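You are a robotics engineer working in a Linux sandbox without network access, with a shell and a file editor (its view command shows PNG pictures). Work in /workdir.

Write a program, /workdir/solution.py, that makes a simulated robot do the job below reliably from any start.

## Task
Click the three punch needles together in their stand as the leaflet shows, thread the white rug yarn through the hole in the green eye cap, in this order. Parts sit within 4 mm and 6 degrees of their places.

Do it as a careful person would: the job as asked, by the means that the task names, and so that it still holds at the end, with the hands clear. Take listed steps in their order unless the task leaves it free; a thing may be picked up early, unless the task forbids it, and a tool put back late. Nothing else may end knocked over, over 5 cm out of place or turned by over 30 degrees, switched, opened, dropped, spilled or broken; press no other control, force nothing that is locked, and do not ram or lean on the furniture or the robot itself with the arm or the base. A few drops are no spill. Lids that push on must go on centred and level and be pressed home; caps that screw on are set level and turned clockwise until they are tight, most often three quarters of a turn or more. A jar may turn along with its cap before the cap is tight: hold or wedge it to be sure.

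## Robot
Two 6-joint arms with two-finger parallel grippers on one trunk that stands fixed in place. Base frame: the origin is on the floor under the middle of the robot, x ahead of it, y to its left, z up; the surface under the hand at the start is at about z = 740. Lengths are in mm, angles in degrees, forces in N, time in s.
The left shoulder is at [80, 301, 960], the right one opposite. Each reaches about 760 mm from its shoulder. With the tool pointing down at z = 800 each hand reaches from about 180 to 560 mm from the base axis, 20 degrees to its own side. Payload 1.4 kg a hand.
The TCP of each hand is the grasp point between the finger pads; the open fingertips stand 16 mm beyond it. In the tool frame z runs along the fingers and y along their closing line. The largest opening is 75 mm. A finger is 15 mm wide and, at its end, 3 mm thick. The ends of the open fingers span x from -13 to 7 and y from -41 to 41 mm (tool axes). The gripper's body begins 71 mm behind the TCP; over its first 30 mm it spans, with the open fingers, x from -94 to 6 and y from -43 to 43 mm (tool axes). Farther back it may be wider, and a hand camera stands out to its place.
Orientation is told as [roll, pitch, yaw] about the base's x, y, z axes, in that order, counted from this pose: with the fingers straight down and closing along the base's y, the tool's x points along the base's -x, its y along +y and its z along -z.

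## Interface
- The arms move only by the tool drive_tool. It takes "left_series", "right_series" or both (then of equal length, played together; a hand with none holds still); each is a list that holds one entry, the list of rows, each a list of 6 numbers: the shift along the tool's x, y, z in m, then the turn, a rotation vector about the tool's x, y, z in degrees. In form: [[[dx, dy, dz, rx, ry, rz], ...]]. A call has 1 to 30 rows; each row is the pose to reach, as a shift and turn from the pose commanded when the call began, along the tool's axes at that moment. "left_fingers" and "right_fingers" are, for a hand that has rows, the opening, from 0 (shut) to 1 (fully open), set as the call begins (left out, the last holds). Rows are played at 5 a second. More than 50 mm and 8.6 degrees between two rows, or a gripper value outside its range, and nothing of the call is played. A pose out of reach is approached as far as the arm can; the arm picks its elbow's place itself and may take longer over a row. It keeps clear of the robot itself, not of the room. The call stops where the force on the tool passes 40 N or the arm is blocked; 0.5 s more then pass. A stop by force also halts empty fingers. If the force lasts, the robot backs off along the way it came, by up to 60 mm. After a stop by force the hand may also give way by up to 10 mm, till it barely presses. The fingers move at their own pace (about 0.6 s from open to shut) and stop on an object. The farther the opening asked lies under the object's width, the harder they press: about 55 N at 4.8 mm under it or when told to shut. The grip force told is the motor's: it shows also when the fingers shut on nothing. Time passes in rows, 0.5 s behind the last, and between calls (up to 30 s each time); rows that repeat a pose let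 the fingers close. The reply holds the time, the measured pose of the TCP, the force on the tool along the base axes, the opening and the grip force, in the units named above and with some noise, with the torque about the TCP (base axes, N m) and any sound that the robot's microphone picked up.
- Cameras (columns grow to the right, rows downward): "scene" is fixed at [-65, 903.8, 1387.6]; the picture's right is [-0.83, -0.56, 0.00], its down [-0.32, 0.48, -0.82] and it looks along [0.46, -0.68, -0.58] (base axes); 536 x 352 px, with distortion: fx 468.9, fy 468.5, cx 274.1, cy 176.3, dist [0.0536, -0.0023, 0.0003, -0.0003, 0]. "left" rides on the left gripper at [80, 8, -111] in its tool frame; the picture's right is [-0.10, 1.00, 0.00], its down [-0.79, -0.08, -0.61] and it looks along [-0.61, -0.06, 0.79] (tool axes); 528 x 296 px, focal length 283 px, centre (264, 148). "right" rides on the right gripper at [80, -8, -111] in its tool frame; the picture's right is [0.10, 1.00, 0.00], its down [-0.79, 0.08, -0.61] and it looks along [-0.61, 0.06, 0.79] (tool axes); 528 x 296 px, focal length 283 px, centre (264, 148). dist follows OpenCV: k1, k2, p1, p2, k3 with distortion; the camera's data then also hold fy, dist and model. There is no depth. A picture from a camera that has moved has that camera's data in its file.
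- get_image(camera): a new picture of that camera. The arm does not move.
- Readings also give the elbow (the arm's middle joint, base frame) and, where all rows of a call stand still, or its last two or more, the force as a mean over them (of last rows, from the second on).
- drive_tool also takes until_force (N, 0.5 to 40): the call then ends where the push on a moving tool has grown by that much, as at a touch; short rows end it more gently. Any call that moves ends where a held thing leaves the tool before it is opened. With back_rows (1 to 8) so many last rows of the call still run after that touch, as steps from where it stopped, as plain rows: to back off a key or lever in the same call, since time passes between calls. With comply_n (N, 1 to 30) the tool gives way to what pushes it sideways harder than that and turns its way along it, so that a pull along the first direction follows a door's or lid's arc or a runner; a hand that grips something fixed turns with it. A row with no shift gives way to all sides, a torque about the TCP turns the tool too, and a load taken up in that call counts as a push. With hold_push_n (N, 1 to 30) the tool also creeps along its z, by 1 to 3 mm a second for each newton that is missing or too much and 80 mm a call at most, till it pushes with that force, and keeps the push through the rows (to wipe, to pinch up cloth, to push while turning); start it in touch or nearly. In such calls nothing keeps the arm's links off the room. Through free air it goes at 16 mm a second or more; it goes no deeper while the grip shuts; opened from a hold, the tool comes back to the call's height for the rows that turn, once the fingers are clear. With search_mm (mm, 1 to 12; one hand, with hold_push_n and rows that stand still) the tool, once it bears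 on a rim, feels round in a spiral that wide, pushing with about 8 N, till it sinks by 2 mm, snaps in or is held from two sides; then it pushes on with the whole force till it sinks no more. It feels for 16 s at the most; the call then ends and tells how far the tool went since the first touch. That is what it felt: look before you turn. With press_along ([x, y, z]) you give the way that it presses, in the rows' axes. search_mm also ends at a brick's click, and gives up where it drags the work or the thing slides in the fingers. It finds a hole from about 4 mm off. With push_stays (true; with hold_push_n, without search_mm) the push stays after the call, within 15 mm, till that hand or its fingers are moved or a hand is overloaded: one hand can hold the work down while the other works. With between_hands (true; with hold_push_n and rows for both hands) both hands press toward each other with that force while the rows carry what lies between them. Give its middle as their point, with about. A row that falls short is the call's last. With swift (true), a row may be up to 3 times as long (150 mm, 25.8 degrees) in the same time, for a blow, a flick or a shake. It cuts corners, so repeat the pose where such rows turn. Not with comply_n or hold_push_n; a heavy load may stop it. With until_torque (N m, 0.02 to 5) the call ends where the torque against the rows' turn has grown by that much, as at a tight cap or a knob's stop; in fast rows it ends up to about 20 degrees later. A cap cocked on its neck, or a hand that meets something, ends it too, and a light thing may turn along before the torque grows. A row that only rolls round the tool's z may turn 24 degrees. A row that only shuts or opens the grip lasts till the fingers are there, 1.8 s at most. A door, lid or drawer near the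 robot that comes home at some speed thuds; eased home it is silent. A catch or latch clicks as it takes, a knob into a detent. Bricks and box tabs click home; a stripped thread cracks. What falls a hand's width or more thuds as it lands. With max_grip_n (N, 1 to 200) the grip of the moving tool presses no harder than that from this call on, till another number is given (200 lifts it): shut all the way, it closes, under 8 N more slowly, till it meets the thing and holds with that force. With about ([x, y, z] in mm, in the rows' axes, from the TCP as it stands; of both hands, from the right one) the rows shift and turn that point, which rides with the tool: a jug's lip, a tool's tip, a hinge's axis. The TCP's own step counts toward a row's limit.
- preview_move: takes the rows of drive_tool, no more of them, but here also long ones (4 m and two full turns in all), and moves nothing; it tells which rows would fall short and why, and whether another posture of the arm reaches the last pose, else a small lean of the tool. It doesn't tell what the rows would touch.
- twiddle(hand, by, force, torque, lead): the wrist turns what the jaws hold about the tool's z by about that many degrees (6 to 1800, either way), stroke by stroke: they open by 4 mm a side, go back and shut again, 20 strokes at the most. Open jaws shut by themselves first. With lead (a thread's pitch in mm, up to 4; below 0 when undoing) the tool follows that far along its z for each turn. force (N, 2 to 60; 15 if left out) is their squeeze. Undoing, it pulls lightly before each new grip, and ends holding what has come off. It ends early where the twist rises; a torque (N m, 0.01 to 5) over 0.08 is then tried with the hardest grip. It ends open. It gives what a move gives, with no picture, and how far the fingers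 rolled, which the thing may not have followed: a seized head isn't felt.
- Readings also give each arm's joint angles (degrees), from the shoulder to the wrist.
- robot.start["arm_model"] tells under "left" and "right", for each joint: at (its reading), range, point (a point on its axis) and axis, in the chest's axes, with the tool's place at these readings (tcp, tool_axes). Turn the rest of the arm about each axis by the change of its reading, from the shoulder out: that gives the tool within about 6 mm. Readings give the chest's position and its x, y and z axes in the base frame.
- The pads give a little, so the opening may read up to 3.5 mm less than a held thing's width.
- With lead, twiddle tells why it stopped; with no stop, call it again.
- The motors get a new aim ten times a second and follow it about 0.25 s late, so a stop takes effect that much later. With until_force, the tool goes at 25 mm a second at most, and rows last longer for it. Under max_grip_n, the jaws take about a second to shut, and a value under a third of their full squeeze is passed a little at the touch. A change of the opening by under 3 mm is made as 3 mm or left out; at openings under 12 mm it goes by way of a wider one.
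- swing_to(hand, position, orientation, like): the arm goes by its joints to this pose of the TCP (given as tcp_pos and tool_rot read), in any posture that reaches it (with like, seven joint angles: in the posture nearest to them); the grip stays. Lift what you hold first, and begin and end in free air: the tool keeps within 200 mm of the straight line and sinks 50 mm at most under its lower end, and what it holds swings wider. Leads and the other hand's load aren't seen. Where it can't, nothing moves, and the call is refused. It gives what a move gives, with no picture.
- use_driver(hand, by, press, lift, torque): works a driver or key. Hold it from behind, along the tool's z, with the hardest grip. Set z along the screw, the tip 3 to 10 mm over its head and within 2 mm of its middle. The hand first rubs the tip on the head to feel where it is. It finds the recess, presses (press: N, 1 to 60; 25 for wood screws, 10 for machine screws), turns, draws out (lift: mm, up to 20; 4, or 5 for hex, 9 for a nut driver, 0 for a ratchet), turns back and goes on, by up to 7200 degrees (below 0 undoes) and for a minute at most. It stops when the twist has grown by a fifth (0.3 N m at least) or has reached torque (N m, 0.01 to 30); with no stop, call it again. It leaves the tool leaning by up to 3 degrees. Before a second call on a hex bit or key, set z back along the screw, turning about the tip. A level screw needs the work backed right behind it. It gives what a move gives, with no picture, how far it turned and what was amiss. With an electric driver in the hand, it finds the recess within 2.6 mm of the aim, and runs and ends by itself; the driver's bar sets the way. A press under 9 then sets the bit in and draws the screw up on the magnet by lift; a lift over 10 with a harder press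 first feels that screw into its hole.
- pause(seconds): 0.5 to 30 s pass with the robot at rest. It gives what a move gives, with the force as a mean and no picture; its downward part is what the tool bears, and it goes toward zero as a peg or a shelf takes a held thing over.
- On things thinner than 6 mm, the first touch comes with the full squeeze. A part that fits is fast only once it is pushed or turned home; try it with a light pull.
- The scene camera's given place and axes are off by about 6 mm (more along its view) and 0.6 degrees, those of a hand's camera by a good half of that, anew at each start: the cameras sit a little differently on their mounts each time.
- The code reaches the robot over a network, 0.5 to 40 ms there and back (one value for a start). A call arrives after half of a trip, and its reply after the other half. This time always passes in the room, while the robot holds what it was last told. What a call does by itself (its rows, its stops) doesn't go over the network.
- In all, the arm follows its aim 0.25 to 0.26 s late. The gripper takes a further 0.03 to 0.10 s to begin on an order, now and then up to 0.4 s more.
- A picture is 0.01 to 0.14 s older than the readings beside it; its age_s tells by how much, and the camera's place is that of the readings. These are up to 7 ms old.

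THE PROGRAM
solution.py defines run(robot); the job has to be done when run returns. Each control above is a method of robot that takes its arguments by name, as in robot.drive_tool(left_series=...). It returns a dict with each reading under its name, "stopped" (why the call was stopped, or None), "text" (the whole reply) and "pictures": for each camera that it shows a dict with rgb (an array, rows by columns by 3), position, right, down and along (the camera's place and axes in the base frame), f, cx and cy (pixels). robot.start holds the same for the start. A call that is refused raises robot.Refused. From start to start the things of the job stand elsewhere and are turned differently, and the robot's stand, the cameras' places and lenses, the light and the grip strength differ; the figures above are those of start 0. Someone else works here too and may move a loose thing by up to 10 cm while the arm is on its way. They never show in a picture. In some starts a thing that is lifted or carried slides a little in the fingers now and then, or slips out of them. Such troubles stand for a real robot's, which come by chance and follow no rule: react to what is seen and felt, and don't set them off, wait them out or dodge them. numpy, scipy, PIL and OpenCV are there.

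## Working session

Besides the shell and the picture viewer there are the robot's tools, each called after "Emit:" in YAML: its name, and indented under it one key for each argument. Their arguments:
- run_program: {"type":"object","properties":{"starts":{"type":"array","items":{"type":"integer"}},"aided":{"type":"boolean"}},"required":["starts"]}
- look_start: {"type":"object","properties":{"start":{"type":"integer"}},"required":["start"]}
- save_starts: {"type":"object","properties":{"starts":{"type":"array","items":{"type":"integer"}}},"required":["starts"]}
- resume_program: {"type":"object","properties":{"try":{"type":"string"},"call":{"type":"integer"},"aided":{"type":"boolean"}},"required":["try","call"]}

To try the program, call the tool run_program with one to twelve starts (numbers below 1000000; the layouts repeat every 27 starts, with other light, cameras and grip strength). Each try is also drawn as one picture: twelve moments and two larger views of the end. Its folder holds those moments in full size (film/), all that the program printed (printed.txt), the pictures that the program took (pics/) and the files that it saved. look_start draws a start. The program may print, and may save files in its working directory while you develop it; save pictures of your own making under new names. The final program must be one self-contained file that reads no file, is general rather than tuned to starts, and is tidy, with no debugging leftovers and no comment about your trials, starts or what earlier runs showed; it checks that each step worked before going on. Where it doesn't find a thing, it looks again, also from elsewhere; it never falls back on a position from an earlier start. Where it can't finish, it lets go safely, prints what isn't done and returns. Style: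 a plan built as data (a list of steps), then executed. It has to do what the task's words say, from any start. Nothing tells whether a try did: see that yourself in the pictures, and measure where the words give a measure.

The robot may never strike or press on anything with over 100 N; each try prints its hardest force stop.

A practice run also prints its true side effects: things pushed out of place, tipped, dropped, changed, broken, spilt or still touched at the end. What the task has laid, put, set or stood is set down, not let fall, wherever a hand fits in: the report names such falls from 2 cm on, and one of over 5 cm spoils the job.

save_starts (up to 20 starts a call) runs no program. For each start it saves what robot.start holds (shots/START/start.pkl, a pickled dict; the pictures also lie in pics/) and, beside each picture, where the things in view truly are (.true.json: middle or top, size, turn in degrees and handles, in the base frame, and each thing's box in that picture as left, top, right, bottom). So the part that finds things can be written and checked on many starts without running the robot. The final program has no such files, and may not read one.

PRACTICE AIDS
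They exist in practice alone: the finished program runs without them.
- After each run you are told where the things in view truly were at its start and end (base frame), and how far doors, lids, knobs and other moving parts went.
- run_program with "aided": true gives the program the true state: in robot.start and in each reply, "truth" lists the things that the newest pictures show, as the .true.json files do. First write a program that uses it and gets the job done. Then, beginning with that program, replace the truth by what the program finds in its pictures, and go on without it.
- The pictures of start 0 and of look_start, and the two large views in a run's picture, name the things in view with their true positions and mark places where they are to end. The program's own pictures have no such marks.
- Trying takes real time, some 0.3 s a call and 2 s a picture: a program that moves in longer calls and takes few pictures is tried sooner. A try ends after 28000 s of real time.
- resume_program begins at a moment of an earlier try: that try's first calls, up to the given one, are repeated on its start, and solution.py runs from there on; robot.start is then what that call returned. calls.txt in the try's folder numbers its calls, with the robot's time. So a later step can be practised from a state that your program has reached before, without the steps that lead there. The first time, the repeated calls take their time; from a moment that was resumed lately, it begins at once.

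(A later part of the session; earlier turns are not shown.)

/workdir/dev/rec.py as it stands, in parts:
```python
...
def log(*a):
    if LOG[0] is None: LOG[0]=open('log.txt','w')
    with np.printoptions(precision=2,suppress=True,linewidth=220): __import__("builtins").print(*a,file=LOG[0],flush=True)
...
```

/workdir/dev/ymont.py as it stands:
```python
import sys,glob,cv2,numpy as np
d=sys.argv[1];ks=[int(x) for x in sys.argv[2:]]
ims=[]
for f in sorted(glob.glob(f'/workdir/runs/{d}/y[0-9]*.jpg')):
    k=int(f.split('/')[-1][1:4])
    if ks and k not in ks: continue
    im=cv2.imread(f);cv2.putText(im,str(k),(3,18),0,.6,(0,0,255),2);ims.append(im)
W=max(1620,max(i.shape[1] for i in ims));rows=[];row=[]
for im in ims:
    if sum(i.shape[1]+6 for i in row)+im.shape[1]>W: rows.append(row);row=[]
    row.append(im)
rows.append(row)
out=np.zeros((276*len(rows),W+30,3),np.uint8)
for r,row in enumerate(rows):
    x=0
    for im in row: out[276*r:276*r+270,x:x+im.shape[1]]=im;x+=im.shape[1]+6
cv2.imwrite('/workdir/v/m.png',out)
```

```bash
cd /workdir && for s in 37 41 28 29 35 45 47 51 52 40 46 43; do echo "== $s"; grep -n "PRINT\|^>take_yarn\|^>feed_yarn\|^>draw_yarn\|^>check_yarn\|>shove" runs/038_start$s/log.txt | cut -c1-130; done
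```

```text
== 37
41:  >shove_block red point [call 62]
60:  >shove_block red point [call 86]
91:  >shove_block blue point [call 132]
123:  >shove_block blue point [call 166]
135:PRINT Could not put the blue point in its place: the left arm cannot reach there
151:  >shove_block blue point [call 193]
170:PRINT Could not put the blue point in its place: the blue point is not where it should be
181:  >shove_block green point [call 211]
200:  >shove_block green point [call 236]
232:  >shove_block blue point [call 275]
275:  >shove_block red handle [call 319]
294:  >shove_block red handle [call 349]
339:  >shove_block blue handle [call 405]
388:  >shove_block green handle [call 476]
438:  >shove_block red cap [call 544]
500:  >shove_block blue cap [call 616]
561:  >shove_block green cap [call 678]
613:>take_yarn [call 740]
648:PRINT Could not take the end of the yarn: the end of the yarn cannot be taken
651:>take_yarn [call 793]
720:>feed_yarn [call 917]
738:>draw_yarn [call 947]
823:>check_yarn [call 1021]
== 41
41:  >shove_block green point [call 66]
66:PRINT Could not put the green point in its place: something is in the way of the left hand
78:  >shove_block green point [call 98]
88:PRINT Could not put the green point in its place: something is in the way of the left hand
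99:  >shove_block blue point [call 115]
118:  >shove_block blue point [call 137]
151:  >shove_block red point [call 179]
161:PRINT Could not put the red point in its place: something is in the way of the left hand
179:  >shove_block red point [call 208]
198:  >shove_block red point [call 232]
230:  >shove_block green point [call 281]
240:PRINT Could not put the green point in its place: something is in the way of the left hand
252:  >shove_block green point [call 298]
262:PRINT Could not put the green point in its place: something is in the way of the left hand
274:  >shove_block green point [call 314]
284:PRINT Could not put the green point in its place: something is in the way of the left hand
296:  >shove_block green point [call 333]
306:PRINT Could not put the green point in its place: something is in the way of the left hand
== 28
41:  >shove_block green point [call 65]
60:  >shove_block green point [call 87]
101:  >shove_block blue point [call 159]
138:  >shove_block blue point [call 203]
169:  >shove_block red point [call 249]
210:  >shove_block green handle [call 292]
257:  >shove_block blue handle [call 359]
281:  >shove_block blue handle [call 399]
328:  >shove_block red handle [call 465]
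347:  >shove_block red handle [call 494]
397:  >shove_block green cap [call 558]
459:  >shove_block blue cap [call 627]
522:  >shove_block red cap [call 694]
574:>take_yarn [call 756]
593:>feed_yarn [call 786]
611:>draw_yarn [call 821]
758:>check_yarn [call 978]
768:PRINT Could not see that the yarn stays in the green eye: the yarn has slid back
771:>take_yarn [call 990]
773:>feed_yarn [call 990]
775:>draw_yarn [call 990]
800:PRINT Could not draw the yarn through the green eye: the yarn is not in the eye
803:>take_yarn [call 1012]
895:PRINT Could not take the end of the yarn: the end of the yarn is not to be found
== 29
41:  >shove_block green point [call 66]
60:  >shove_block green point [call 88]
91:  >shove_block blue point [call 131]
110:  >shove_block blue point [call 160]
143:  >shove_block red point [call 200]
162:  >shove_block red point [call 225]
220:  >shove_block green handle [call 293]
239:  >shove_block green handle [call 318]
286:  >shove_block blue handle [call 383]
343:  >shove_block red handle [call 471]
362:  >shove_block red handle [call 502]
412:  >shove_block green cap [call 571]
474:  >shove_block blue cap [call 654]
535:  >shove_block red cap [call 726]
582:PRINT Could not click the red cap home: the red cap did not click
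609:PRINT Could not click the red cap home: the red cap did not click
636:PRINT Could not click the red cap home: the red cap did not click
663:PRINT Could not click the red cap home: the red cap did not click
679:>take_yarn [call 888]
698:>feed_yarn [call 919]
716:>draw_yarn [call 955]
816:>check_yarn [call 1063]
== 35
29:PRINT Could not look the table over: the right arm stopped short
57:PRINT Could not look the table over: the right arm stopped short
99:  >shove_block blue point [call 173]
118:  >shove_block blue point [call 199]
149:  >shove_block green point [call 245]
168:  >shove_block green point [call 269]
201:  >shove_block red point [call 319]
242:  >shove_block blue handle [call 368]
289:  >shove_block green handle [call 430]
308:  >shove_block green handle [call 454]
355:  >shove_block red handle [call 522]
374:  >shove_block red handle [call 556]
434:  >shove_block blue cap [call 662]
496:  >shove_block green cap [call 732]
558:  >shove_block red cap [call 799]
610:>take_yarn [call 861]
671:>feed_yarn [call 941]
703:PRINT Could not push the yarn into the green eye: the yarn does not go into the eye
706:>take_yarn [call 989]
725:PRINT Could not take the end of the yarn: the end of the yarn cannot be taken
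728:>take_yarn [call 1017]
736:PRINT Could not take the end of the yarn: the end of the yarn cannot be taken
739:>take_yarn [call 1023]
747:PRINT Could not take the end of the yarn: the end of the yarn cannot be taken
750:>take_yarn [call 1029]
758:PRINT Could not take the end of the yarn: the end of the yarn cannot be taken
761:>take_yarn [call 1033]
769:PRINT Could not take the end of the yarn: the end of the yarn cannot be taken
772:>take_yarn [call 1039]
780:PRINT Could not take the end of the yarn: the end of the yarn cannot be taken
== 45
41:  >shove_block blue point [call 64]
60:  >shove_block blue point [call 89]
93:  >shove_block red point [call 136]
112:  >shove_block red point [call 161]
143:  >shove_block green point [call 216]
162:  >shove_block green point [call 238]
207:  >shove_block blue handle [call 282]
254:  >shove_block red handle [call 352]
300:  >shove_block green handle [call 421]
319:  >shove_block green handle [call 448]
368:  >shove_block blue cap [call 514]
430:  >shove_block red cap [call 583]
492:  >shove_block green cap [call 653]
552:>take_yarn [call 745]
571:>feed_yarn [call 777]
623:>draw_yarn [call 864]
706:>check_yarn [call 931]
== 47
41:  >shove_block green point [call 62]
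72:  >shove_block blue point [call 105]
91:  >shove_block blue point [call 130]
122:  >shove_block red point [call 180]
163:  >shove_block green handle [call 235]
210:  >shove_block blue handle [call 298]
267:  >shove_block red handle [call 406]
317:  >shove_block green cap [call 480]
379:  >shove_block blue cap [call 560]
442:  >shove_block red cap [call 625]
530:>take_yarn [call 732]
620:>feed_yarn [call 851]
638:>draw_yarn [call 882]
690:PRINT Could not draw the yarn through the green eye: the green cap is not where it should be
759:>take_yarn [call 1001]
761:>feed_yarn [call 1001]
763:>draw_yarn [call 1001]
833:PRINT Could not draw the yarn through the green eye: the yarn cannot be drawn far enough through the eye
836:>take_yarn [call 1095]
838:>feed_yarn [call 1095]
840:>draw_yarn [call 1095]
906:>check_yarn [call 1150]
== 51
66:  >shove_block blue point [call 116]
102:  >shove_block green point [call 178]
121:  >shove_block green point [call 207]
152:  >shove_block red point [call 258]
171:  >shove_block red point [call 284]
212:  >shove_block blue handle [call 333]
259:  >shove_block green handle [call 401]
305:  >shove_block red handle [call 467]
375:  >shove_block blue cap [call 592]
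438:  >shove_block green cap [call 662]
514:  >shove_block red cap [call 752]
565:>take_yarn [call 814]
584:>feed_yarn [call 840]
619:>draw_yarn [call 898]
661:PRINT Could not draw the yarn through the green eye: the yarn is not in the eye
664:>take_yarn [call 948]
769:>feed_yarn [call 1095]
795:>draw_yarn [call 1137]
847:PRINT Could not draw the yarn through the green eye: the stand is not where it was
== 52
41:  >shove_block blue point [call 66]
60:  >shove_block blue point [call 91]
79:  >shove_block blue point [call 115]
120:  >shove_block red point [call 180]
150:  >shove_block red point [call 215]
162:PRINT Could not put the red point in its place: the left arm cannot reach there
178:  >shove_block red point [call 243]
211:  >shove_block green point [call 292]
230:  >shove_block green point [call 316]
283:  >shove_block blue handle [call 384]
330:  >shove_block red handle [call 451]
349:  >shove_block red handle [call 474]
396:  >shove_block green handle [call 546]
415:  >shove_block green handle [call 575]
465:  >shove_block blue cap [call 635]
527:  >shove_block red cap [call 699]
589:  >shove_block green cap [call 777]
658:>take_yarn [call 864]
738:PRINT Could not take the end of the yarn: the end of the yarn cannot be taken
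741:>take_yarn [call 1007]
== 40
41:  >shove_block green point [call 67]
60:  >shove_block green point [call 95]
79:  >shove_block green point [call 118]
122:  >shove_block blue point [call 196]
141:  >shove_block blue point [call 222]
172:  >shove_block red point [call 267]
191:  >shove_block red point [call 290]
210:  >shove_block red point [call 316]
213:PRINT Could not put the red point in its place: no hand can both take and seat the red point
225:  >shove_block red point [call 323]
244:  >shove_block red point [call 346]
285:  >shove_block green handle [call 387]
330:  >shove_block blue handle [call 451]
349:  >shove_block blue handle [call 474]
395:  >shove_block red handle [call 540]
446:  >shove_block green cap [call 608]
511:  >shove_block blue cap [call 688]
649:  >shove_block red cap [call 856]
710:>take_yarn [call 947]
730:>feed_yarn [call 974]
748:>draw_yarn [call 1007]
814:>check_yarn [call 1062]
== 46
19:PRINT Could not look the table over: the stand is not to be found
61:  >shove_block blue point [call 98]
94:  >shove_block red point [call 138]
113:  >shove_block red point [call 165]
144:  >shove_block green point [call 204]
163:  >shove_block green point [call 233]
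204:  >shove_block blue handle [call 275]
253:  >shove_block red handle [call 339]
300:  >shove_block green handle [call 408]
351:  >shove_block blue cap [call 484]
414:  >shove_block red cap [call 553]
477:  >shove_block green cap [call 618]
529:>take_yarn [call 677]
551:>feed_yarn [call 704]
569:>draw_yarn [call 734]
628:PRINT Could not draw the yarn through the green eye: the yarn is not in the eye
631:>take_yarn [call 798]
836:PRINT Could not take the end of the yarn: the end of the yarn is not to be found
839:>take_yarn [call 1124]
940:PRINT Could not take the end of the yarn: the end of the yarn cannot be taken
== 43
41:  >shove_block blue point [call 67]
60:  >shove_block blue point [call 91]
91:  >shove_block green point [call 140]
110:  >shove_block green point [call 162]
151:  >shove_block red point [call 222]
170:  >shove_block red point [call 247]
271:  >shove_block blue handle [call 395]
317:  >shove_block green handle [call 458]
363:  >shove_block red handle [call 525]
382:  >shove_block red handle [call 547]
431:  >shove_block blue cap [call 616]
512:  >shove_block green cap [call 707]
593:  >shove_block red cap [call 801]
644:>take_yarn [call 875]
687:>feed_yarn [call 950]
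713:>draw_yarn [call 990]
798:>check_yarn [call 1065]
```

```bash
cd /workdir && cat > dev/yl.sh <<'E'
#!/bin/bash
# yarn log: run, from line, to line
sed -n "${2:-1},${3:-9999}p" /workdir/runs/$1/log.txt | grep -v "^ *fingers\|checkpoint\|look [0-9]\|^ *pinch \|>read_eye\|>eye_error\|>plan_press\|^ *->" | sed 's/in eye frame/E/; s/\.0\b//g' | cut -c1-${4:-170}
E
chmod +x dev/yl.sh; dev/yl.sh 038_start28 574 810; dev/yl.sh 038_start46 529 640
```

```text
>take_yarn [call 756]
   feed left 0.26 ('in', 37)
   feed right 0.38 ('in', 84)
  >find_yarn [call 756]
   yarn end [ 579. -195.  742.] dir -91 len 730
  >pinch_yarn [call 760]
     held 205 38mm [[6.4, -0, 14.3], [25.7, 4.1, 14.6], [43.1, 7.4, 15]] E [[117.1, -362.3, -113], [130.2, -397.4, -114.1]] capyaw 172 tip [  77. -407. -120.]
     held 207 38mm [[6.4, -0, 14.3], [25.9, 3.6, 14.6], [43.4, 6.2, 15]] E [[129.1, -354.8, -98.3], [143.4, -389.5, -99.5]] capyaw 172 tip [  86. -144. -155.]
>feed_yarn [call 786]
   feed right 0.29 ('in', 88)
   held 212 36mm [[6.3, 0, 16.3], [23.2, 2.1, 19.3], [40.4, 4.4, 22.1]] E [[56, -7.1, -0.4], [24.3, 7.3, 0.1]] capyaw 172 tip [24.  5.  5.]
   held 216 38mm [[6.3, 0.1, 16.3], [24.1, 6.2, 19.5], [41.2, 8.7, 22]] E [[3.9, -1.2, -2.1], [-31.9, 4.5, 0.7]] capyaw 172 tip [-33.   8.   8.]
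  >leave_yarn [call 816]
>draw_yarn [call 821]
  >hanging_end [call 821]
     through 220 [(12, [-6, -1, 7]), (70, [39, -16, -54])] capyaw 170 tip [-8.  0. 13.]
   take left 0.55 [-1. -1.  4.]
   take right 0.08 [-5. -1.  6.]
   pull left 52 [-57. -25.  -3.]
  >leave_yarn [call 850]
  >hanging_end [call 853]
     through 226 None capyaw 106 tip [ -63.  -31. -105.]
     through 229 [(44, [12, 2, -16]), (62, [51, 7, -32])] capyaw 106 tip [ -63.  -31. -105.]
>square_eye red cap [call 868]
   eye error 1
>square_eye blue cap [call 874]
   eye error -0
>square_eye green cap [call 880]
   eye error -67
  >close_on green cap left p20 r310 s0.23 w24 o44 d20 k0 [call 886]
   eye error -46
  >close_on green cap left p20 r30 s0.23 w24 o44 d20 k0 [call 910]
   eye error -27
  >close_on green cap left p20 r330 s0.22 w24 o44 d20 k0 [call 933]
   eye error -7
  >close_on green cap left p20 r340 s0.22 w24 o44 d20 k0 [call 958]
   eye error 0
>check_yarn [call 978]
  >hanging_end [call 978]
     through 262 [(10, [0, -1, 7]), (8, [1, -6, -8])] capyaw 173 tip [ -62.  -28. -107.]
  TROUBLE the yarn has slid back
PRINT Could not see that the yarn stays in the green eye: the yarn has slid back
>recover [call 987]
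>take_yarn [call 990]
>feed_yarn [call 990]
>draw_yarn [call 990]
  >hanging_end [call 990]
     through 266 None capyaw 173 tip [ -62.  -28. -107.]
     through 269 None capyaw 173 tip [ -62.  -28. -107.]
     through 270 None capyaw 173 tip [ -62.  -28. -107.]
     through 274 None capyaw 173 tip [ -62.  -28. -107.]
     through 275 None capyaw 173 tip [ -62.  -28. -107.]
    TROUBLE the yarn is not in the eye
  TROUBLE the yarn is not in the eye
PRINT Could not draw the yarn through the green eye: the yarn is not in the eye
>recover [call 1010]
>take_yarn [call 1012]
   feed left 0.27 ('in', 57)
   feed right 0.34 ('in', 81)
  >find_yarn [call 1012]
>take_yarn [call 677]
   feed left 0.91 ('in', 49)
   feed right 0.81 ('in', 87)
  >find_yarn [call 677]
   yarn end [ 413. -194.  742.] dir -108 len 646
  >pinch_yarn [call 681]
     held 196 38mm [[6.8, -0, 14], [23.3, 10.9, 14], [38.7, 19.4, 14]] E [[312.4, -16.1, -110.4], [340.3, -41, -110.3]] capyaw 89 tip [ -41. -340. -107.]
     held 198 38mm [[6.8, -0, 14], [23.1, 11.2, 14], [38.7, 19.4, 14]] E [[316, -0.9, -101.9], [343.9, -25.9, -102]] capyaw 89 tip [ -26. -344.  -98.]
>feed_yarn [call 704]
   feed right 0.77 ('in', 79)
   held 203 38mm [[6.8, 1.2, 14.8], [23.7, 11.2, 14.2], [39.7, 18.3, 12.7]] E [[57.3, 2.7, -6.2], [20.8, -0.4, 0.3]] capyaw 89 tip [  15. -192. -155.]
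   held 207 38mm [[6.8, 1.5, 15.7], [22.6, 13.5, 13.7], [38.8, 16.8, 17.3]] E [[4.7, 2.5, 0.3], [-29.2, -6.2, 6.5]] capyaw 89 tip [  10. -153. -155.]
  >leave_yarn [call 730]
>draw_yarn [call 734]
  >hanging_end [call 734]
     through 211 [(32, [-12, -12, 22]), (70, [37, 32, -51])] capyaw 89 tip [   8. -150. -150.]
   take left 0.99 [-7. -4. 10.]
   take right 0.99 [-8. -5. 11.]
   pull left 32 [-43.  -4.  -6.]
  >leave_yarn [call 748]
  >hanging_end [call 752]
     through 217 [(12, [-0, -3, 10]), (26, [3, 0, -27])] capyaw 89 tip [  14. -177. -155.]
   take left 0.58 [-0. -2.  4.]
   take right 0.4 [-0. -2.  6.]
   pull left 52 [-53. -22. -11.]
  >leave_yarn [call 772]
  >hanging_end [call 776]
     through 223 None capyaw 167 tip [  14. -177. -155.]
     through 226 None capyaw 167 tip [  14. -177. -155.]
     through 227 None capyaw 167 tip [  14. -177. -155.]
     through 231 None capyaw 167 tip [  14. -177. -155.]
     through 232 None capyaw 167 tip [  14. -177. -155.]
    TROUBLE the yarn is not in the eye
  TROUBLE the yarn is not in the eye
PRINT Could not draw the yarn through the green eye: the yarn is not in the eye
>recover [call 797]
>take_yarn [call 798]
   feed left 0.91 ('in', 10)
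   feed right 0.88 ('in', 87)
  >find_yarn [call 798]
```

```bash
cd /workdir && python3 dev/ymont.py 038_start28 212 216 220 226 229 262 266 && cp v/m.png v/m1.png && python3 dev/ymont.py 038_start46 203 207 211 217 223 226 && python3 -c "
import cv2,numpy as np
a,b=cv2.imread('v/m1.png'),cv2.imread('v/m.png');cv2.imwrite('v/m.png',np.vstack([a,b]))"
```

```text
(no output)
```

View /workdir/v/m.png

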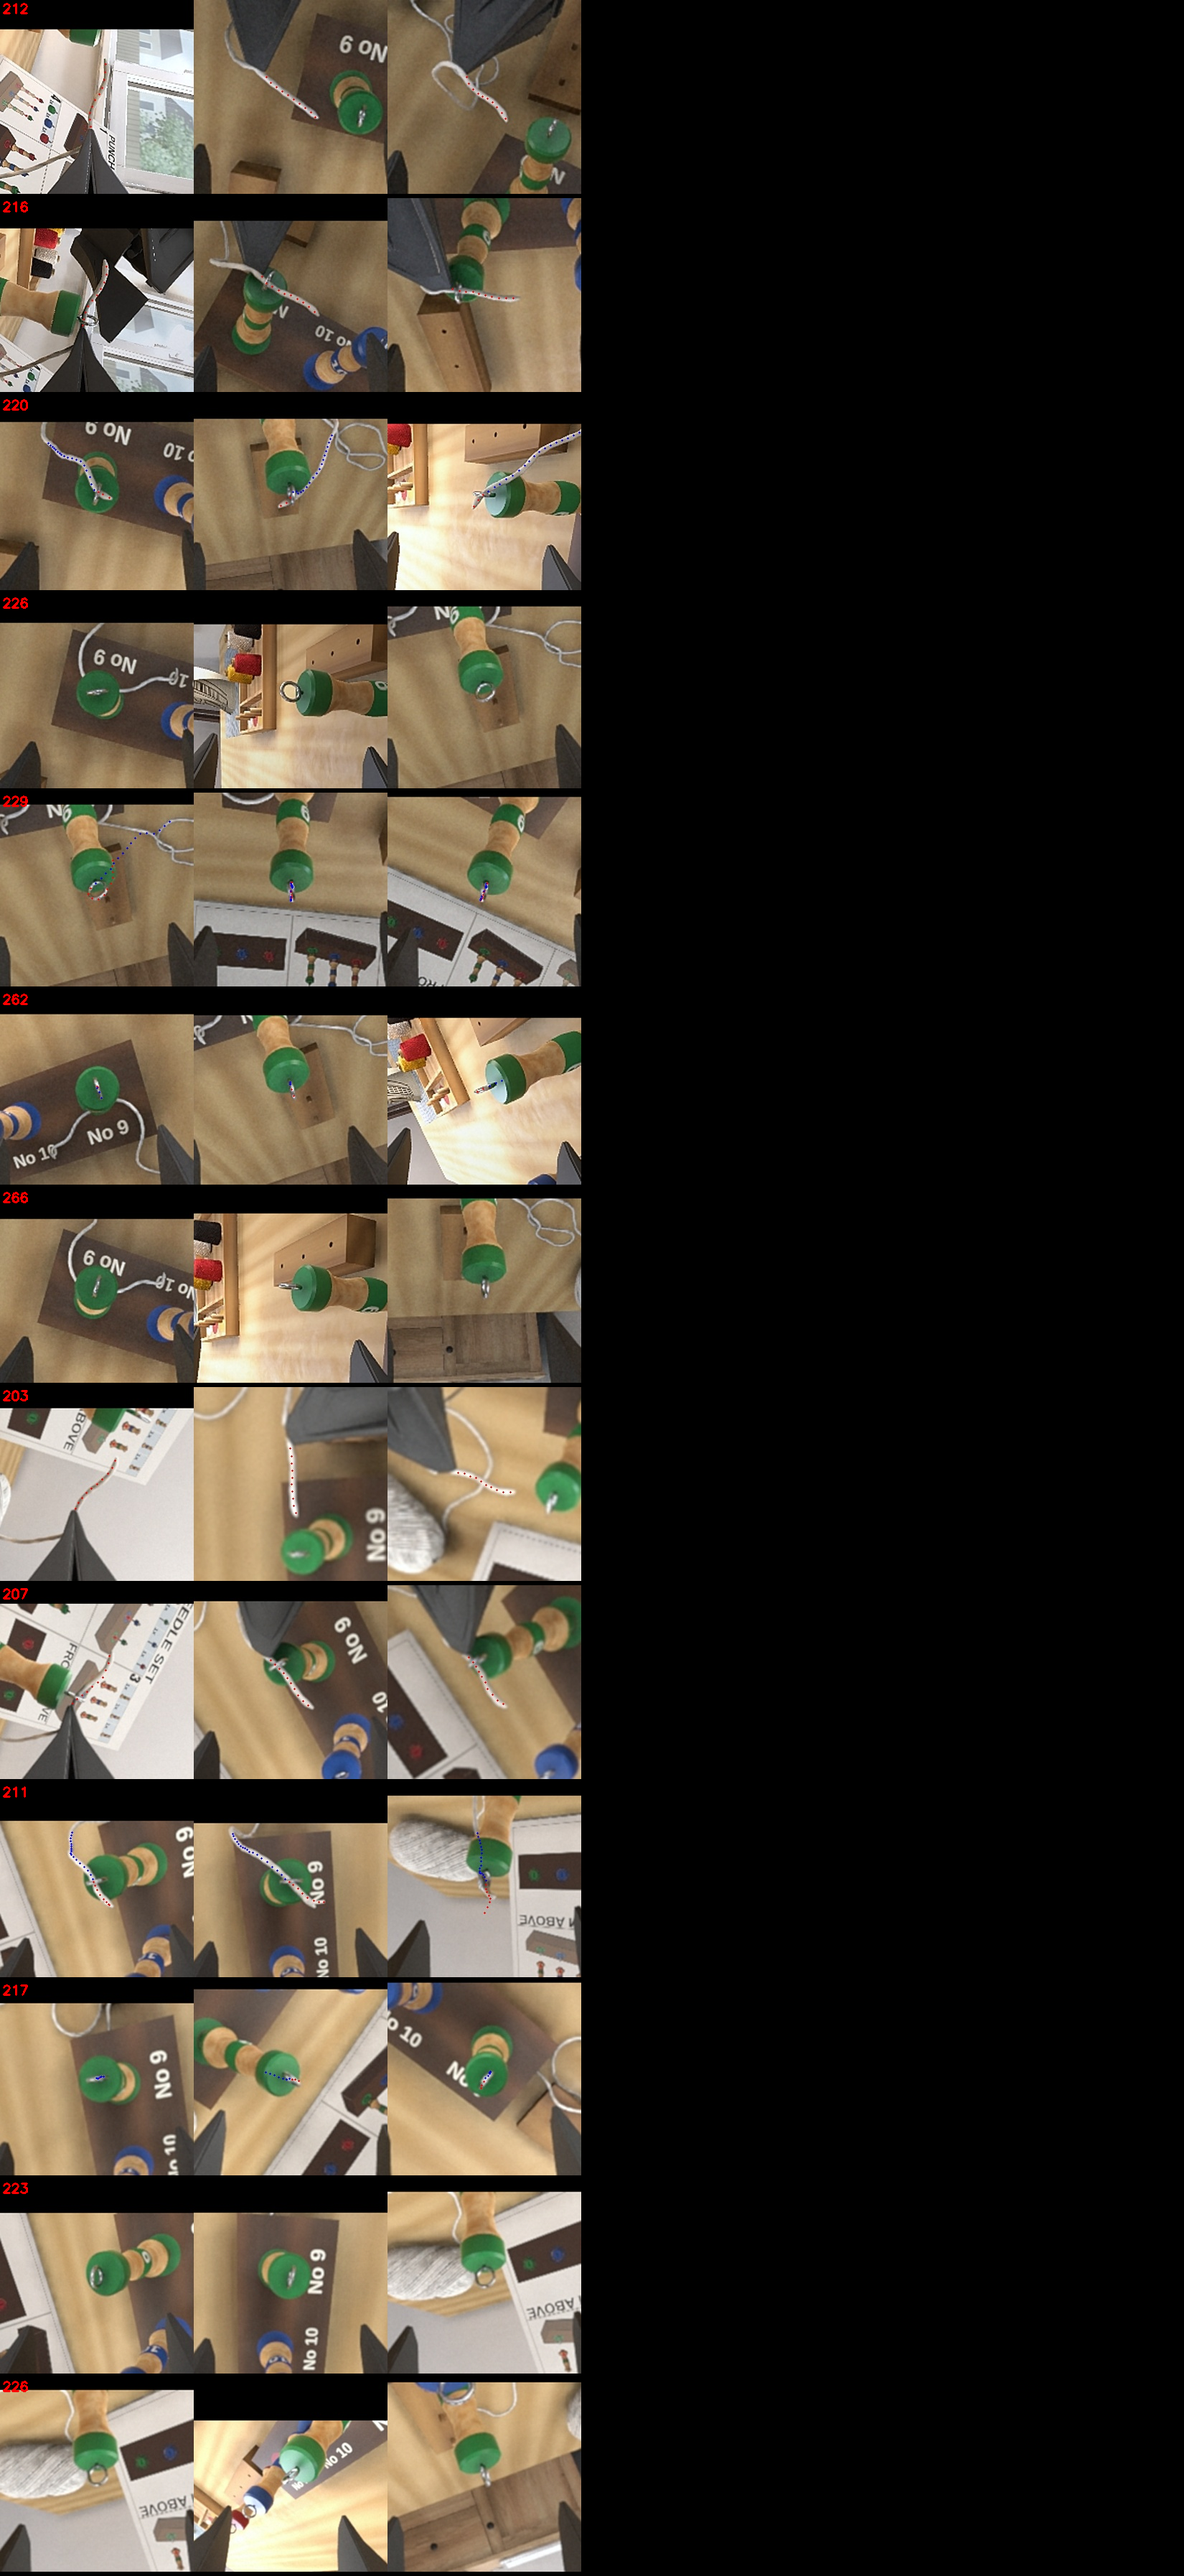

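```bash
cd /workdir && for s in 37 29 45 47 51 40 43; do echo "=== $s"; n=$(grep -n "^>feed_yarn" runs/038_start$s/log.txt | head -1 | cut -d: -f1); dev/yl.sh 038_start$s $n 9999 190 | grep -v "hanging_end\|leave_yarn\|>square_eye [rb]\|^ *feed left\|>find_yarn" | sed 's/held \([0-9]*\) \([0-9]*mm\) .*\]\] E/held \1 \2 E/' | cut -c1-120; done
```

```text
=== 37
>feed_yarn [call 917]
   feed right 0.62 ('out', 25)
   held 257 38mm E [[-54.6, 4.5, 1.4], [-18.6, 2.4, 0.9]] capyaw 164 tip [15. -9.  8.]
   held 261 34mm E [[-4.8, -0.8, 1.9], [20.2, 4.8, -12]] capyaw 164 tip [-22.  -2.  -6.]
>draw_yarn [call 947]
     through 265 [(20, [18, 4, 2]), (70, [-25, 9, -53])] capyaw 164 tip [-21.   0.  10.]
   take left 0.85 [12.  1. -1.]
   take right 0.85 [14.  1. -0.]
   pull right 44 [ 55.  -4. -16.]
     through 271 [(62, [41, 7, -28]), (70, [-37, 16, -54])] capyaw 165 tip [-42.   4. -20.]
   eye error 1
   eye error 1
>square_eye green cap [call 997]
   eye error 4
  >close_on green cap left p10 r150 s0.33 w24 o44 d20 k0 [call 1003]
   eye error 1
>check_yarn [call 1021]
     through 289 [(60, [41, 9, -24]), (64, [-34, 15, -50])] capyaw 162 tip [-43.   4. -18.]
END calls 1030 cpu 212 fails 3 left 0 []
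=== 29
>feed_yarn [call 919]
   feed right 0.37 ('in', 90)
   held 230 38mm E [[55.3, -8.8, -7.3], [19.4, 1.2, -7.4]] capyaw 178 tip [19.  1. -3.]
   held 234 38mm E [[5.2, -0.3, 2.7], [-31.6, 0.8, -1.4]] capyaw 178 tip [-31.   2.   5.]
>draw_yarn [call 955]
     through 238 [(26, [-17, -7, 14]), (68, [31, 12, -55])] capyaw 178 tip [-17.  -6.  20.]
   take left 1 [-5. -3.  9.]
   take right 0.98 [-8. -5. 11.]
   pull left 38 [-43.   7. -20.]
     through 244 [(32, [-18, -0, 21]), (68, [31, -15, -51])] capyaw 176 tip [-19.   1.  27.]
   take left 0.99 [-11.  -1.  15.]
   take right 0.98 [-10.  -1.  14.]
   pull left 32 [-49.  -7.   0.]
     through 250 [(32, [-14, -1, 25]), (70, [30, 2, -60])] capyaw 176 tip [-14.   0.  31.]
   take left 1 [-8. -1. 15.]
   take right 1 [-6. -1. 11.]
   pull left 32 [-46.   5. -16.]
     through 256 [(60, [-52, 7, -20]), (70, [28, 12, -57])] capyaw 176 tip [-53.   9. -14.]
   eye error -2
   eye error -1
>square_eye green cap [call 1057]
   eye error -2
>check_yarn [call 1063]
     through 269 [(60, [-51, 6, -19]), (70, [28, 12, -59])] capyaw 176 tip [-53.   9. -14.]
END calls 1073 cpu 165 fails 4 left 1 ['click the red cap home']
=== 45
>feed_yarn [call 777]
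   feed right 0.85 ('in', 87)
   held 210 38mm E [[56.2, 4.8, 7], [19.2, 2.3, 4.5]] capyaw -89 tip [  14. -167. -151.]
   held 214 40mm E [[5.8, -7.7, 12.3], [-14.1, 11.9, -15]] capyaw -89 tip [ -8. -10.  18.]
   feed right 0.8 ('in', 90)
   held 220 38mm E [[56.7, 7, -2.5], [21.8, 7.8, -12.6]] capyaw -89 tip [  13. -139. -152.]
   held 224 38mm E [[5.8, -9.7, 8.1], [-13.1, 14.1, -12.8]] capyaw -89 tip [ -9. -10.  13.]
   feed right 0.41 ('in', 90)
   held 230 38mm E [[53.6, 2.2, 11.8], [19, 4.5, 0.5]] capyaw -89 tip [  13. -139. -152.]
   held 234 36mm E [[2.5, -0.7, 4.4], [-29.1, -5, -11.4]] capyaw -89 tip [-7. 31. -5.]
>draw_yarn [call 864]
     through 238 [(36, [-30, -10, 2]), (70, [38, 17, -58])] capyaw -89 tip [-11.  29.   8.]
   take left 1 [-21.  -7.   3.]
   take right 0.97 [-21.  -7.   3.]
   pull left 28 [-49.  -3. -13.]
     through 244 [(38, [-34, -10, -5]), (70, [41, 16, -51])] capyaw -89 tip [-10.  32.   1.]
   take left 1 [-23. -10.  -3.]
   take right 0.99 [-23. -10.  -3.]
   pull left 26 [-46. -17. -19.]
     through 250 [(58, [-39, -9, -37]), (70, [37, 16, -55])] capyaw -89 tip [-11.  28. -15.]
   eye error 0
   eye error 0
>square_eye green cap [call 925]
   eye error -0
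>check_yarn [call 931]
     through 263 [(56, [-39, -9, -35]), (70, [36, 16, -53])] capyaw -89 tip [-11.  28. -15.]
END calls 939 cpu 156 fails 0 left 0 []
=== 47
>feed_yarn [call 851]
   held 217 38mm E [[55.4, 1.7, 12.2], [24.8, -1.7, -4.3]] capyaw -165 tip [23.  4.  2.]
   held 221 36mm E [[2.3, 0.7, -0.2], [-30.4, -0.5, -13.7]] capyaw -165 tip [-31. -10.  -8.]
>draw_yarn [call 882]
     through 225 [(14, [-6, -3, 10]), (54, [19, -1, -43])] capyaw -165 tip [-5. -6. 16.]
   take left 0.81 [-3. -2.  6.]
   take right 0.02 [-5. -3.  9.]
   pull left 50 [-57.  -7.   8.]
     through 231 None capyaw 172 tip [-7. -5. 15.]
     through 234 None capyaw 172 tip [-7. -5. 15.]
     through 235 None capyaw 172 tip [-7. -5. 15.]
     through 239 None capyaw 172 tip [-7. -5. 15.]
     through 240 None capyaw 172 tip [-7. -5. 15.]
    >check_place green cap [call 928]
      TROUBLE the green cap is not where it should be
    TROUBLE the green cap is not where it should be
  TROUBLE the green cap is not where it should be
PRINT Could not draw the yarn through the green eye: the green cap is not where it should be
>recover [call 936]
>find_stand [call 938]
>set_in_place green cap [call 948]
  >check_place green cap [call 950]
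>click green cap [call 952]
>square_eye green cap [call 952]
   eye error -28.9
  >close_on green cap left p10 r310 s0.31 w24 o44 d20 k0 [call 958]
   eye error -7
  >close_on green cap left p10 r0 s0.31 w24 o44 d20 k0 [call 982]
   eye error -1
>take_yarn [call 1001]
>feed_yarn [call 1001]
>draw_yarn [call 1001]
     through 268 [(14, [-5, -2, 9]), (70, [17, 2, -59])] capyaw -161 tip [-5. -4. 15.]
   take left 0.55 [-3. -1.  6.]
   take right 0 [-2. -1.  4.]
   pull left 50 [-54.   4.   2.]
     through 274 [(38, [-34, -4, -0]), (70, [14, -1, -65])] capyaw -162 tip [-30. -15.   6.]
   take left 1 [-19.  -1.  -2.]
   take right 0.61 [-26.  -1.  -2.]
   pull left 26 [-44.  -3. -10.]
     through 280 [(36, [-31, 9, 8]), (64, [10, -3, -56])] capyaw -161 tip [-33.  -3.  14.]
   take left 0.99 [-21.   7.   4.]
   take right 0.41 [-17.   5.   4.]
   pull left 28 [-49.   4.  -5.]
     through 286 [(36, [-33, 1, 8]), (70, [14, 2, -61])] capyaw -161 tip [-31. -11.  14.]
   take left 1 [-26.   1.   6.]
   take right 0.52 [-24.   1.   5.]
   pull left 28 [-52.  12.   1.]
  TROUBLE the yarn cannot be drawn far enough through the eye
PRINT Could not draw the yarn through the green eye: the yarn cannot be drawn far enough through the eye
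>recover [call 1095]
>take_yarn [call 1095]
>feed_yarn [call 1095]
>draw_yarn [call 1095]
     through 292 [(36, [-33, 2, 7]), (70, [12, -7, -58])] capyaw -161 tip [-32. -10.  13.]
   take left 1 [-18.   0.   3.]
   take right 0.55 [-22.   1.   3.]
   pull left 28 [-44.   1.  -2.]
     through 298 [(48, [-36, 15, -25]), (70, [25, -10, -57])] capyaw -161 tip [-41.   1. -20.]
   eye error 1
   eye error 2
>square_eye green cap [call 1144]
   eye error -2
>check_yarn [call 1150]
     through 311 [(52, [-36, 15, -24]), (70, [26, -2, -61])] capyaw -161 tip [-41.   1. -20.]
END calls 1159 cpu 210 fails 2 left 0 []
=== 51
>feed_yarn [call 840]
   feed right 0.84 ('in', 79)
   held 232 40mm E [[58.6, 0.4, -3.9], [21.9, -8.8, -13]] capyaw -88 tip [ -7. -22.  -7.]
   held 236 38mm E [[5.8, -2.3, 0.2], [-16.4, -32.1, -1.6]] capyaw -88 tip [-33.  15.   0.]
   feed right 0.63 ('in', 84)
   held 242 40mm E [[57.1, 6.5, 9.8], [20, -4, 2.7]] capyaw -88 tip [ -3. -20.   9.]
   held 246 40mm E [[7.5, -7.3, 10.8], [-16.6, 11.4, -14.2]] capyaw -88 tip [-6. -6. 16.]
>draw_yarn [call 898]
     through 250 [(20, [-13, 4, 8]), (70, [41, -16, -52])] capyaw -88 tip [ -25.  -48. -118.]
   take left 0.86 [-6.  1.  6.]
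   take right 0.82 [-8.  1.  6.]
   pull left 44 [-49.   9.  -5.]
     through 256 None capyaw -54 tip [ -58.  -89. -154.]
     through 259 None capyaw -54 tip [ -58.  -89. -154.]
     through 260 None capyaw -54 tip [ -58.  -89. -154.]
     through 264 None capyaw -54 tip [ -58.  -89. -154.]
     through 265 None capyaw -54 tip [ -58.  -89. -154.]
    TROUBLE the yarn is not in the eye
  TROUBLE the yarn is not in the eye
PRINT Could not draw the yarn through the green eye: the yarn is not in the eye
>recover [call 945]
>take_yarn [call 948]
   feed right 0.77 ('in', 77)
   yarn end [412.   8. 742.] dir 49 len 177
  >pinch_yarn [call 993]
     held 286 18mm E [[61.4, -20.6, -111.2], [43.8, -17.4, -110.9]] capyaw -54 tip [ -50.  -80. -154.]
     held 288 20mm E [[60.8, -36.6, -104.9], [41.3, -33.1, -104.6]] capyaw -54 tip [ -54.  -90. -152.]
  >lay_yarn [call 1020]
     feed right 0.8 ('in', 81)
   yarn end [368. -41. 742.] dir 11 len 689
  >pinch_yarn [call 1071]
     held 309 38mm E [[104.8, -113.9, -111.6], [80.7, -84.9, -111.8]] capyaw -54 tip [-126. -127. -110.]
     held 311 38mm E [[89.6, -123.4, -104.4], [66.5, -93.6, -104.7]] capyaw -54 tip [-136. -111. -103.]
>feed_yarn [call 1095]
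   held 316 40mm E [[59.4, 2, 8.1], [26.7, 12.9, -9.7]] capyaw -54 tip [ 10. -30.   2.]
   held 321 38mm E [[56.4, -0.5, 14.1], [21.3, 1.6, 5.1]] capyaw -54 tip [  3. -20.  13.]
   held 325 38mm E [[2.4, 2, 2.8], [-34.2, -2, -0.2]] capyaw -54 tip [-4. 31.  8.]
>draw_yarn [call 1137]
     through 329 [(8, [-2, 2, 6]), (20, [-0, 11, -14])] capyaw -54 tip [ -96.  -45. -154.]
   take left 0.26 [-1.  1.  5.]
   take right 0.25 [-1.  1.  5.]
   pull left 56 [-60.  -8.   5.]
     through 335 None capyaw -82 tip [ -87.  -46. -154.]
     through 338 None capyaw -82 tip [ -87.  -46. -154.]
     through 339 None capyaw -82 tip [ -87.  -46. -154.]
     through 343 None capyaw -82 tip [ -87.  -46. -154.]
     through 344 None capyaw -82 tip [ -87.  -46. -154.]
    >check_place green cap [call 1183]
      TROUBLE the stand is not where it was
    TROUBLE the stand is not where it was
  TROUBLE the stand is not where it was
PRINT Could not draw the yarn through the green eye: the stand is not where it was
>recover [call 1191]
>find_stand [call 1193]
Traceback (most recent call last):
  File "solution.py", line 3396, in run
    else: real_run(robot)
          ~~~~~~~~^^^^^^^
  File "solution.py", line 3213, in run
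    execute(cell, plan)
    ~~~~~~~^^^^^^^^^^^^
  File "solution.py", line 3368, in execute
    def execute(cell,plan): PLANNED[0]=plan;CELL[0]=cell;return ex(cell,plan)
                                                                ~~^^^^^^^^^^^
  File "solution.py", line 3196, in execute
    step.action(cell, *step.arguments)
    ~~~~~~~~~~~^^^^^^^^^^^^^^^^^^^^^^^
  File "solution.py", line 3363, in call
    if cell.robot.n>CAP: raise RuntimeError('cap')
                         ^^^^^^^^^^^^^^^^^^^^^^^^^
RuntimeError: cap

END calls 1206 cpu 269 fails 2 left 8 ['take the end of the yarn']
=== 40
>feed_yarn [call 974]
   feed right 0.39 ('in', 72)
   held 258 38mm E [[54.1, -10.4, 0.7], [20.2, 4.2, -0.3]] capyaw -16 tip [20. -2.  4.]
   held 262 38mm E [[4, -1.1, 0.7], [-31.9, 6.1, -0.1]] capyaw -16 tip [-29.  16.   5.]
>draw_yarn [call 1007]
     through 266 [(26, [-17, 13, 5]), (70, [40, -18, -53])] capyaw -16 tip [-13.  19.  10.]
   take left 1 [-10.   9.   5.]
   take right 0.74 [-12.  10.   5.]
   pull left 38 [-46. -11. -22.]
     through 272 [(58, [-37, 10, -34]), (70, [27, -30, -56])] capyaw -17 tip [-34.  20. -28.]
   eye error -1
   eye error 1
>square_eye green cap [call 1056]
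   eye error 1
>check_yarn [call 1062]
     through 285 [(56, [-37, 9, -31]), (70, [30, -26, -56])] capyaw -17 tip [-34.  20. -28.]
END calls 1076 cpu 158 fails 1 left 0 []
=== 43
>feed_yarn [call 950]
   feed right 0.27 ('in', 80)
   held 276 38mm E [[54.9, 12.6, 9.5], [24.7, 1, -4.2]] capyaw -85 tip [  3. -23.   2.]
   feed right 0.09 ('in', 80)
   held 281 36mm E [[52.3, 10.3, 5.5], [19.3, -0.5, 0.2]] capyaw -85 tip [  2. -19.   5.]
   held 285 36mm E [[3.4, 2.2, 0.1], [-27.4, -13.7, 0.9]] capyaw -85 tip [-16.  29.   1.]
>draw_yarn [call 990]
     through 289 [(26, [-8, -19, 7]), (68, [1, 15, -57])] capyaw -85 tip [-22.   7.  12.]
   take left 0.99 [ -6. -10.   4.]
   take right 0.95 [ -7. -12.   5.]
   pull left 38 [-48.  -8.  -6.]
     through 295 [(68, [-7, -19, -52]), (70, [20, 28, -58])] capyaw -82 tip [-23.   4. -38.]
   eye error 1
   eye error 2
>square_eye green cap [call 1036]
   eye error 5
  >close_on green cap left p30 r60 s0.16 w24 o44 d20 k0 [call 1042]
   eye error 1
>check_yarn [call 1065]
     through 313 [(70, [-6, -15, -56]), (70, [19, 26, -56])] capyaw -86 tip [-23.   2. -41.]
END calls 1073 cpu 178 fails 0 left 0 []
```

```bash
cd /workdir && sed -n 571,622p runs/038_start45/log.txt | cut -c1-200 | grep -v fingers | head -24; cat dev/calls.py; python3 dev/ymont.py 038_start45 210 214 224 234
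```

```text
>feed_yarn [call 777]
   feed right 0.85 ('in', 87)
  look 206 r found 0 missed [] green cap: - moved 0.0 err [-0.5 -0.8 -0. ] tilt 0/0 yaw -89 z 896
  look 207 r found 0 missed [] green cap: - moved 0.0 err [-0.5 -0.8 -0. ] tilt 0/0 yaw -89 z 896
  look 208 l found 3 missed ['blue handle', 'green handle'] green cap: 37/40 moved 0.1 err [-0.6 -0.8 -0.1] tilt 0/0 yaw -89 z 896
  look 209 l found 4 missed ['green handle'] green cap: 35/40 moved 0.1 err [-0.7 -0.7 -0.1] tilt 0/0 yaw -89 z 896
   held 210 38mm [[9.1, -0.9, 15.7], [28.5, 0.5, 13.3], [46.1, -0.2, 11.6]] in eye frame [[56.2, 4.8, 7.0], [19.2, 2.3, 4.5]] capyaw -89 tip [  14. -167. -151.]
  look 211 r found 3 missed [] green cap: 36/40 moved 0.3 err [-0.5 -0.6 -0.3] tilt 0/0 yaw -89 z 896
  look 212 l found 4 missed ['blue handle'] green cap: 34/40 moved 0.1 err [-0.6 -0.7 -0.3] tilt 0/0 yaw -89 z 896
  look 213 l found 5 missed [] green cap: 30/40 moved 0.1 err [-0.6 -0.6 -0.3] tilt 0/0 yaw -89 z 896
   held 214 40mm [[9.1, 1.3, 15.5], [21.3, -9.1, 26.6], [32.1, -20.7, 38.0]] in eye frame [[5.8, -7.7, 12.3], [-14.1, 11.9, -15.0]] capyaw -89 tip [ -8. -10.  18.]
  >read_eye green cap [call 805]
    look 215 l found 3 missed ['blue handle'] green cap: 21/30 moved 0.1 err [-0.7 -0.6 -0.3] tilt 0/0 yaw -89 z 896
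   feed right 0.8 ('in', 90)
  look 216 r found 1 missed [] green cap: - moved 0.0 err [-0.7 -0.6 -0.3] tilt 0/0 yaw -89 z 896
  look 217 r found 1 missed [] green cap: - moved 0.0 err [-0.7 -0.6 -0.3] tilt 0/0 yaw -89 z 896
  look 218 l found 2 missed ['green handle'] green cap: 39/40 moved 0.0 err [-0.7 -0.6 -0.3] tilt 0/0 yaw -89 z 896
  look 219 l found 5 missed [] green cap: 40/40 moved 0.0 err [-0.7 -0.6 -0.3] tilt 0/0 yaw -89 z 896
   held 220 38mm [[9.1, -0.0, 15.6], [26.5, -6.7, 17.3], [42.3, -14.7, 18.4]] in eye frame [[56.7, 7.0, -2.5], [21.8, 7.8, -12.6]] capyaw -89 tip [  13. -139. -152.]
  look 221 r found 3 missed [] green cap: 38/40 moved 0.1 err [-0.7 -0.6 -0.4] tilt 0/0 yaw -89 z 896
  look 222 l found 4 missed ['blue handle', 'green handle'] green cap: 30/40 moved 0.1 err [-0.6 -0.6 -0.4] tilt 0/0 yaw -89 z 896
  look 223 l found 5 missed [] green cap: 27/40 moved 0.0 err [-0.6 -0.6 -0.4] tilt 0/0 yaw -89 z 896
   held 224 38mm [[9.1, 1.0, 15.6], [18.0, -9.7, 29.2], [23.8, -21.3, 41.0]] in eye frame [[5.8, -9.7, 8.1], [-13.1, 14.1, -12.8]] capyaw -89 tip [ -9. -10.  13.]
  >read_eye green cap [call 832]
from load import *
d,hand,a,b=sys.argv[1],sys.argv[2],int(sys.argv[3]),int(sys.argv[4])
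for i,(n,kw,r) in enumerate(records(d)):
    if a<=i<=b and n=='drive_tool' and hand+'_series' in kw: print(i,np.shape(kw[hand+'_series'])[1],r[hand+'_tcp_pos'],r[hand+'_tool_rot'],r.get(hand+'_mean force') or r[hand+'_ft_force'],r[hand+'_finger_gap'],np.delete(r[hand+'_joint angles'],2).round().astype(int),r.get('heard') or '')
```

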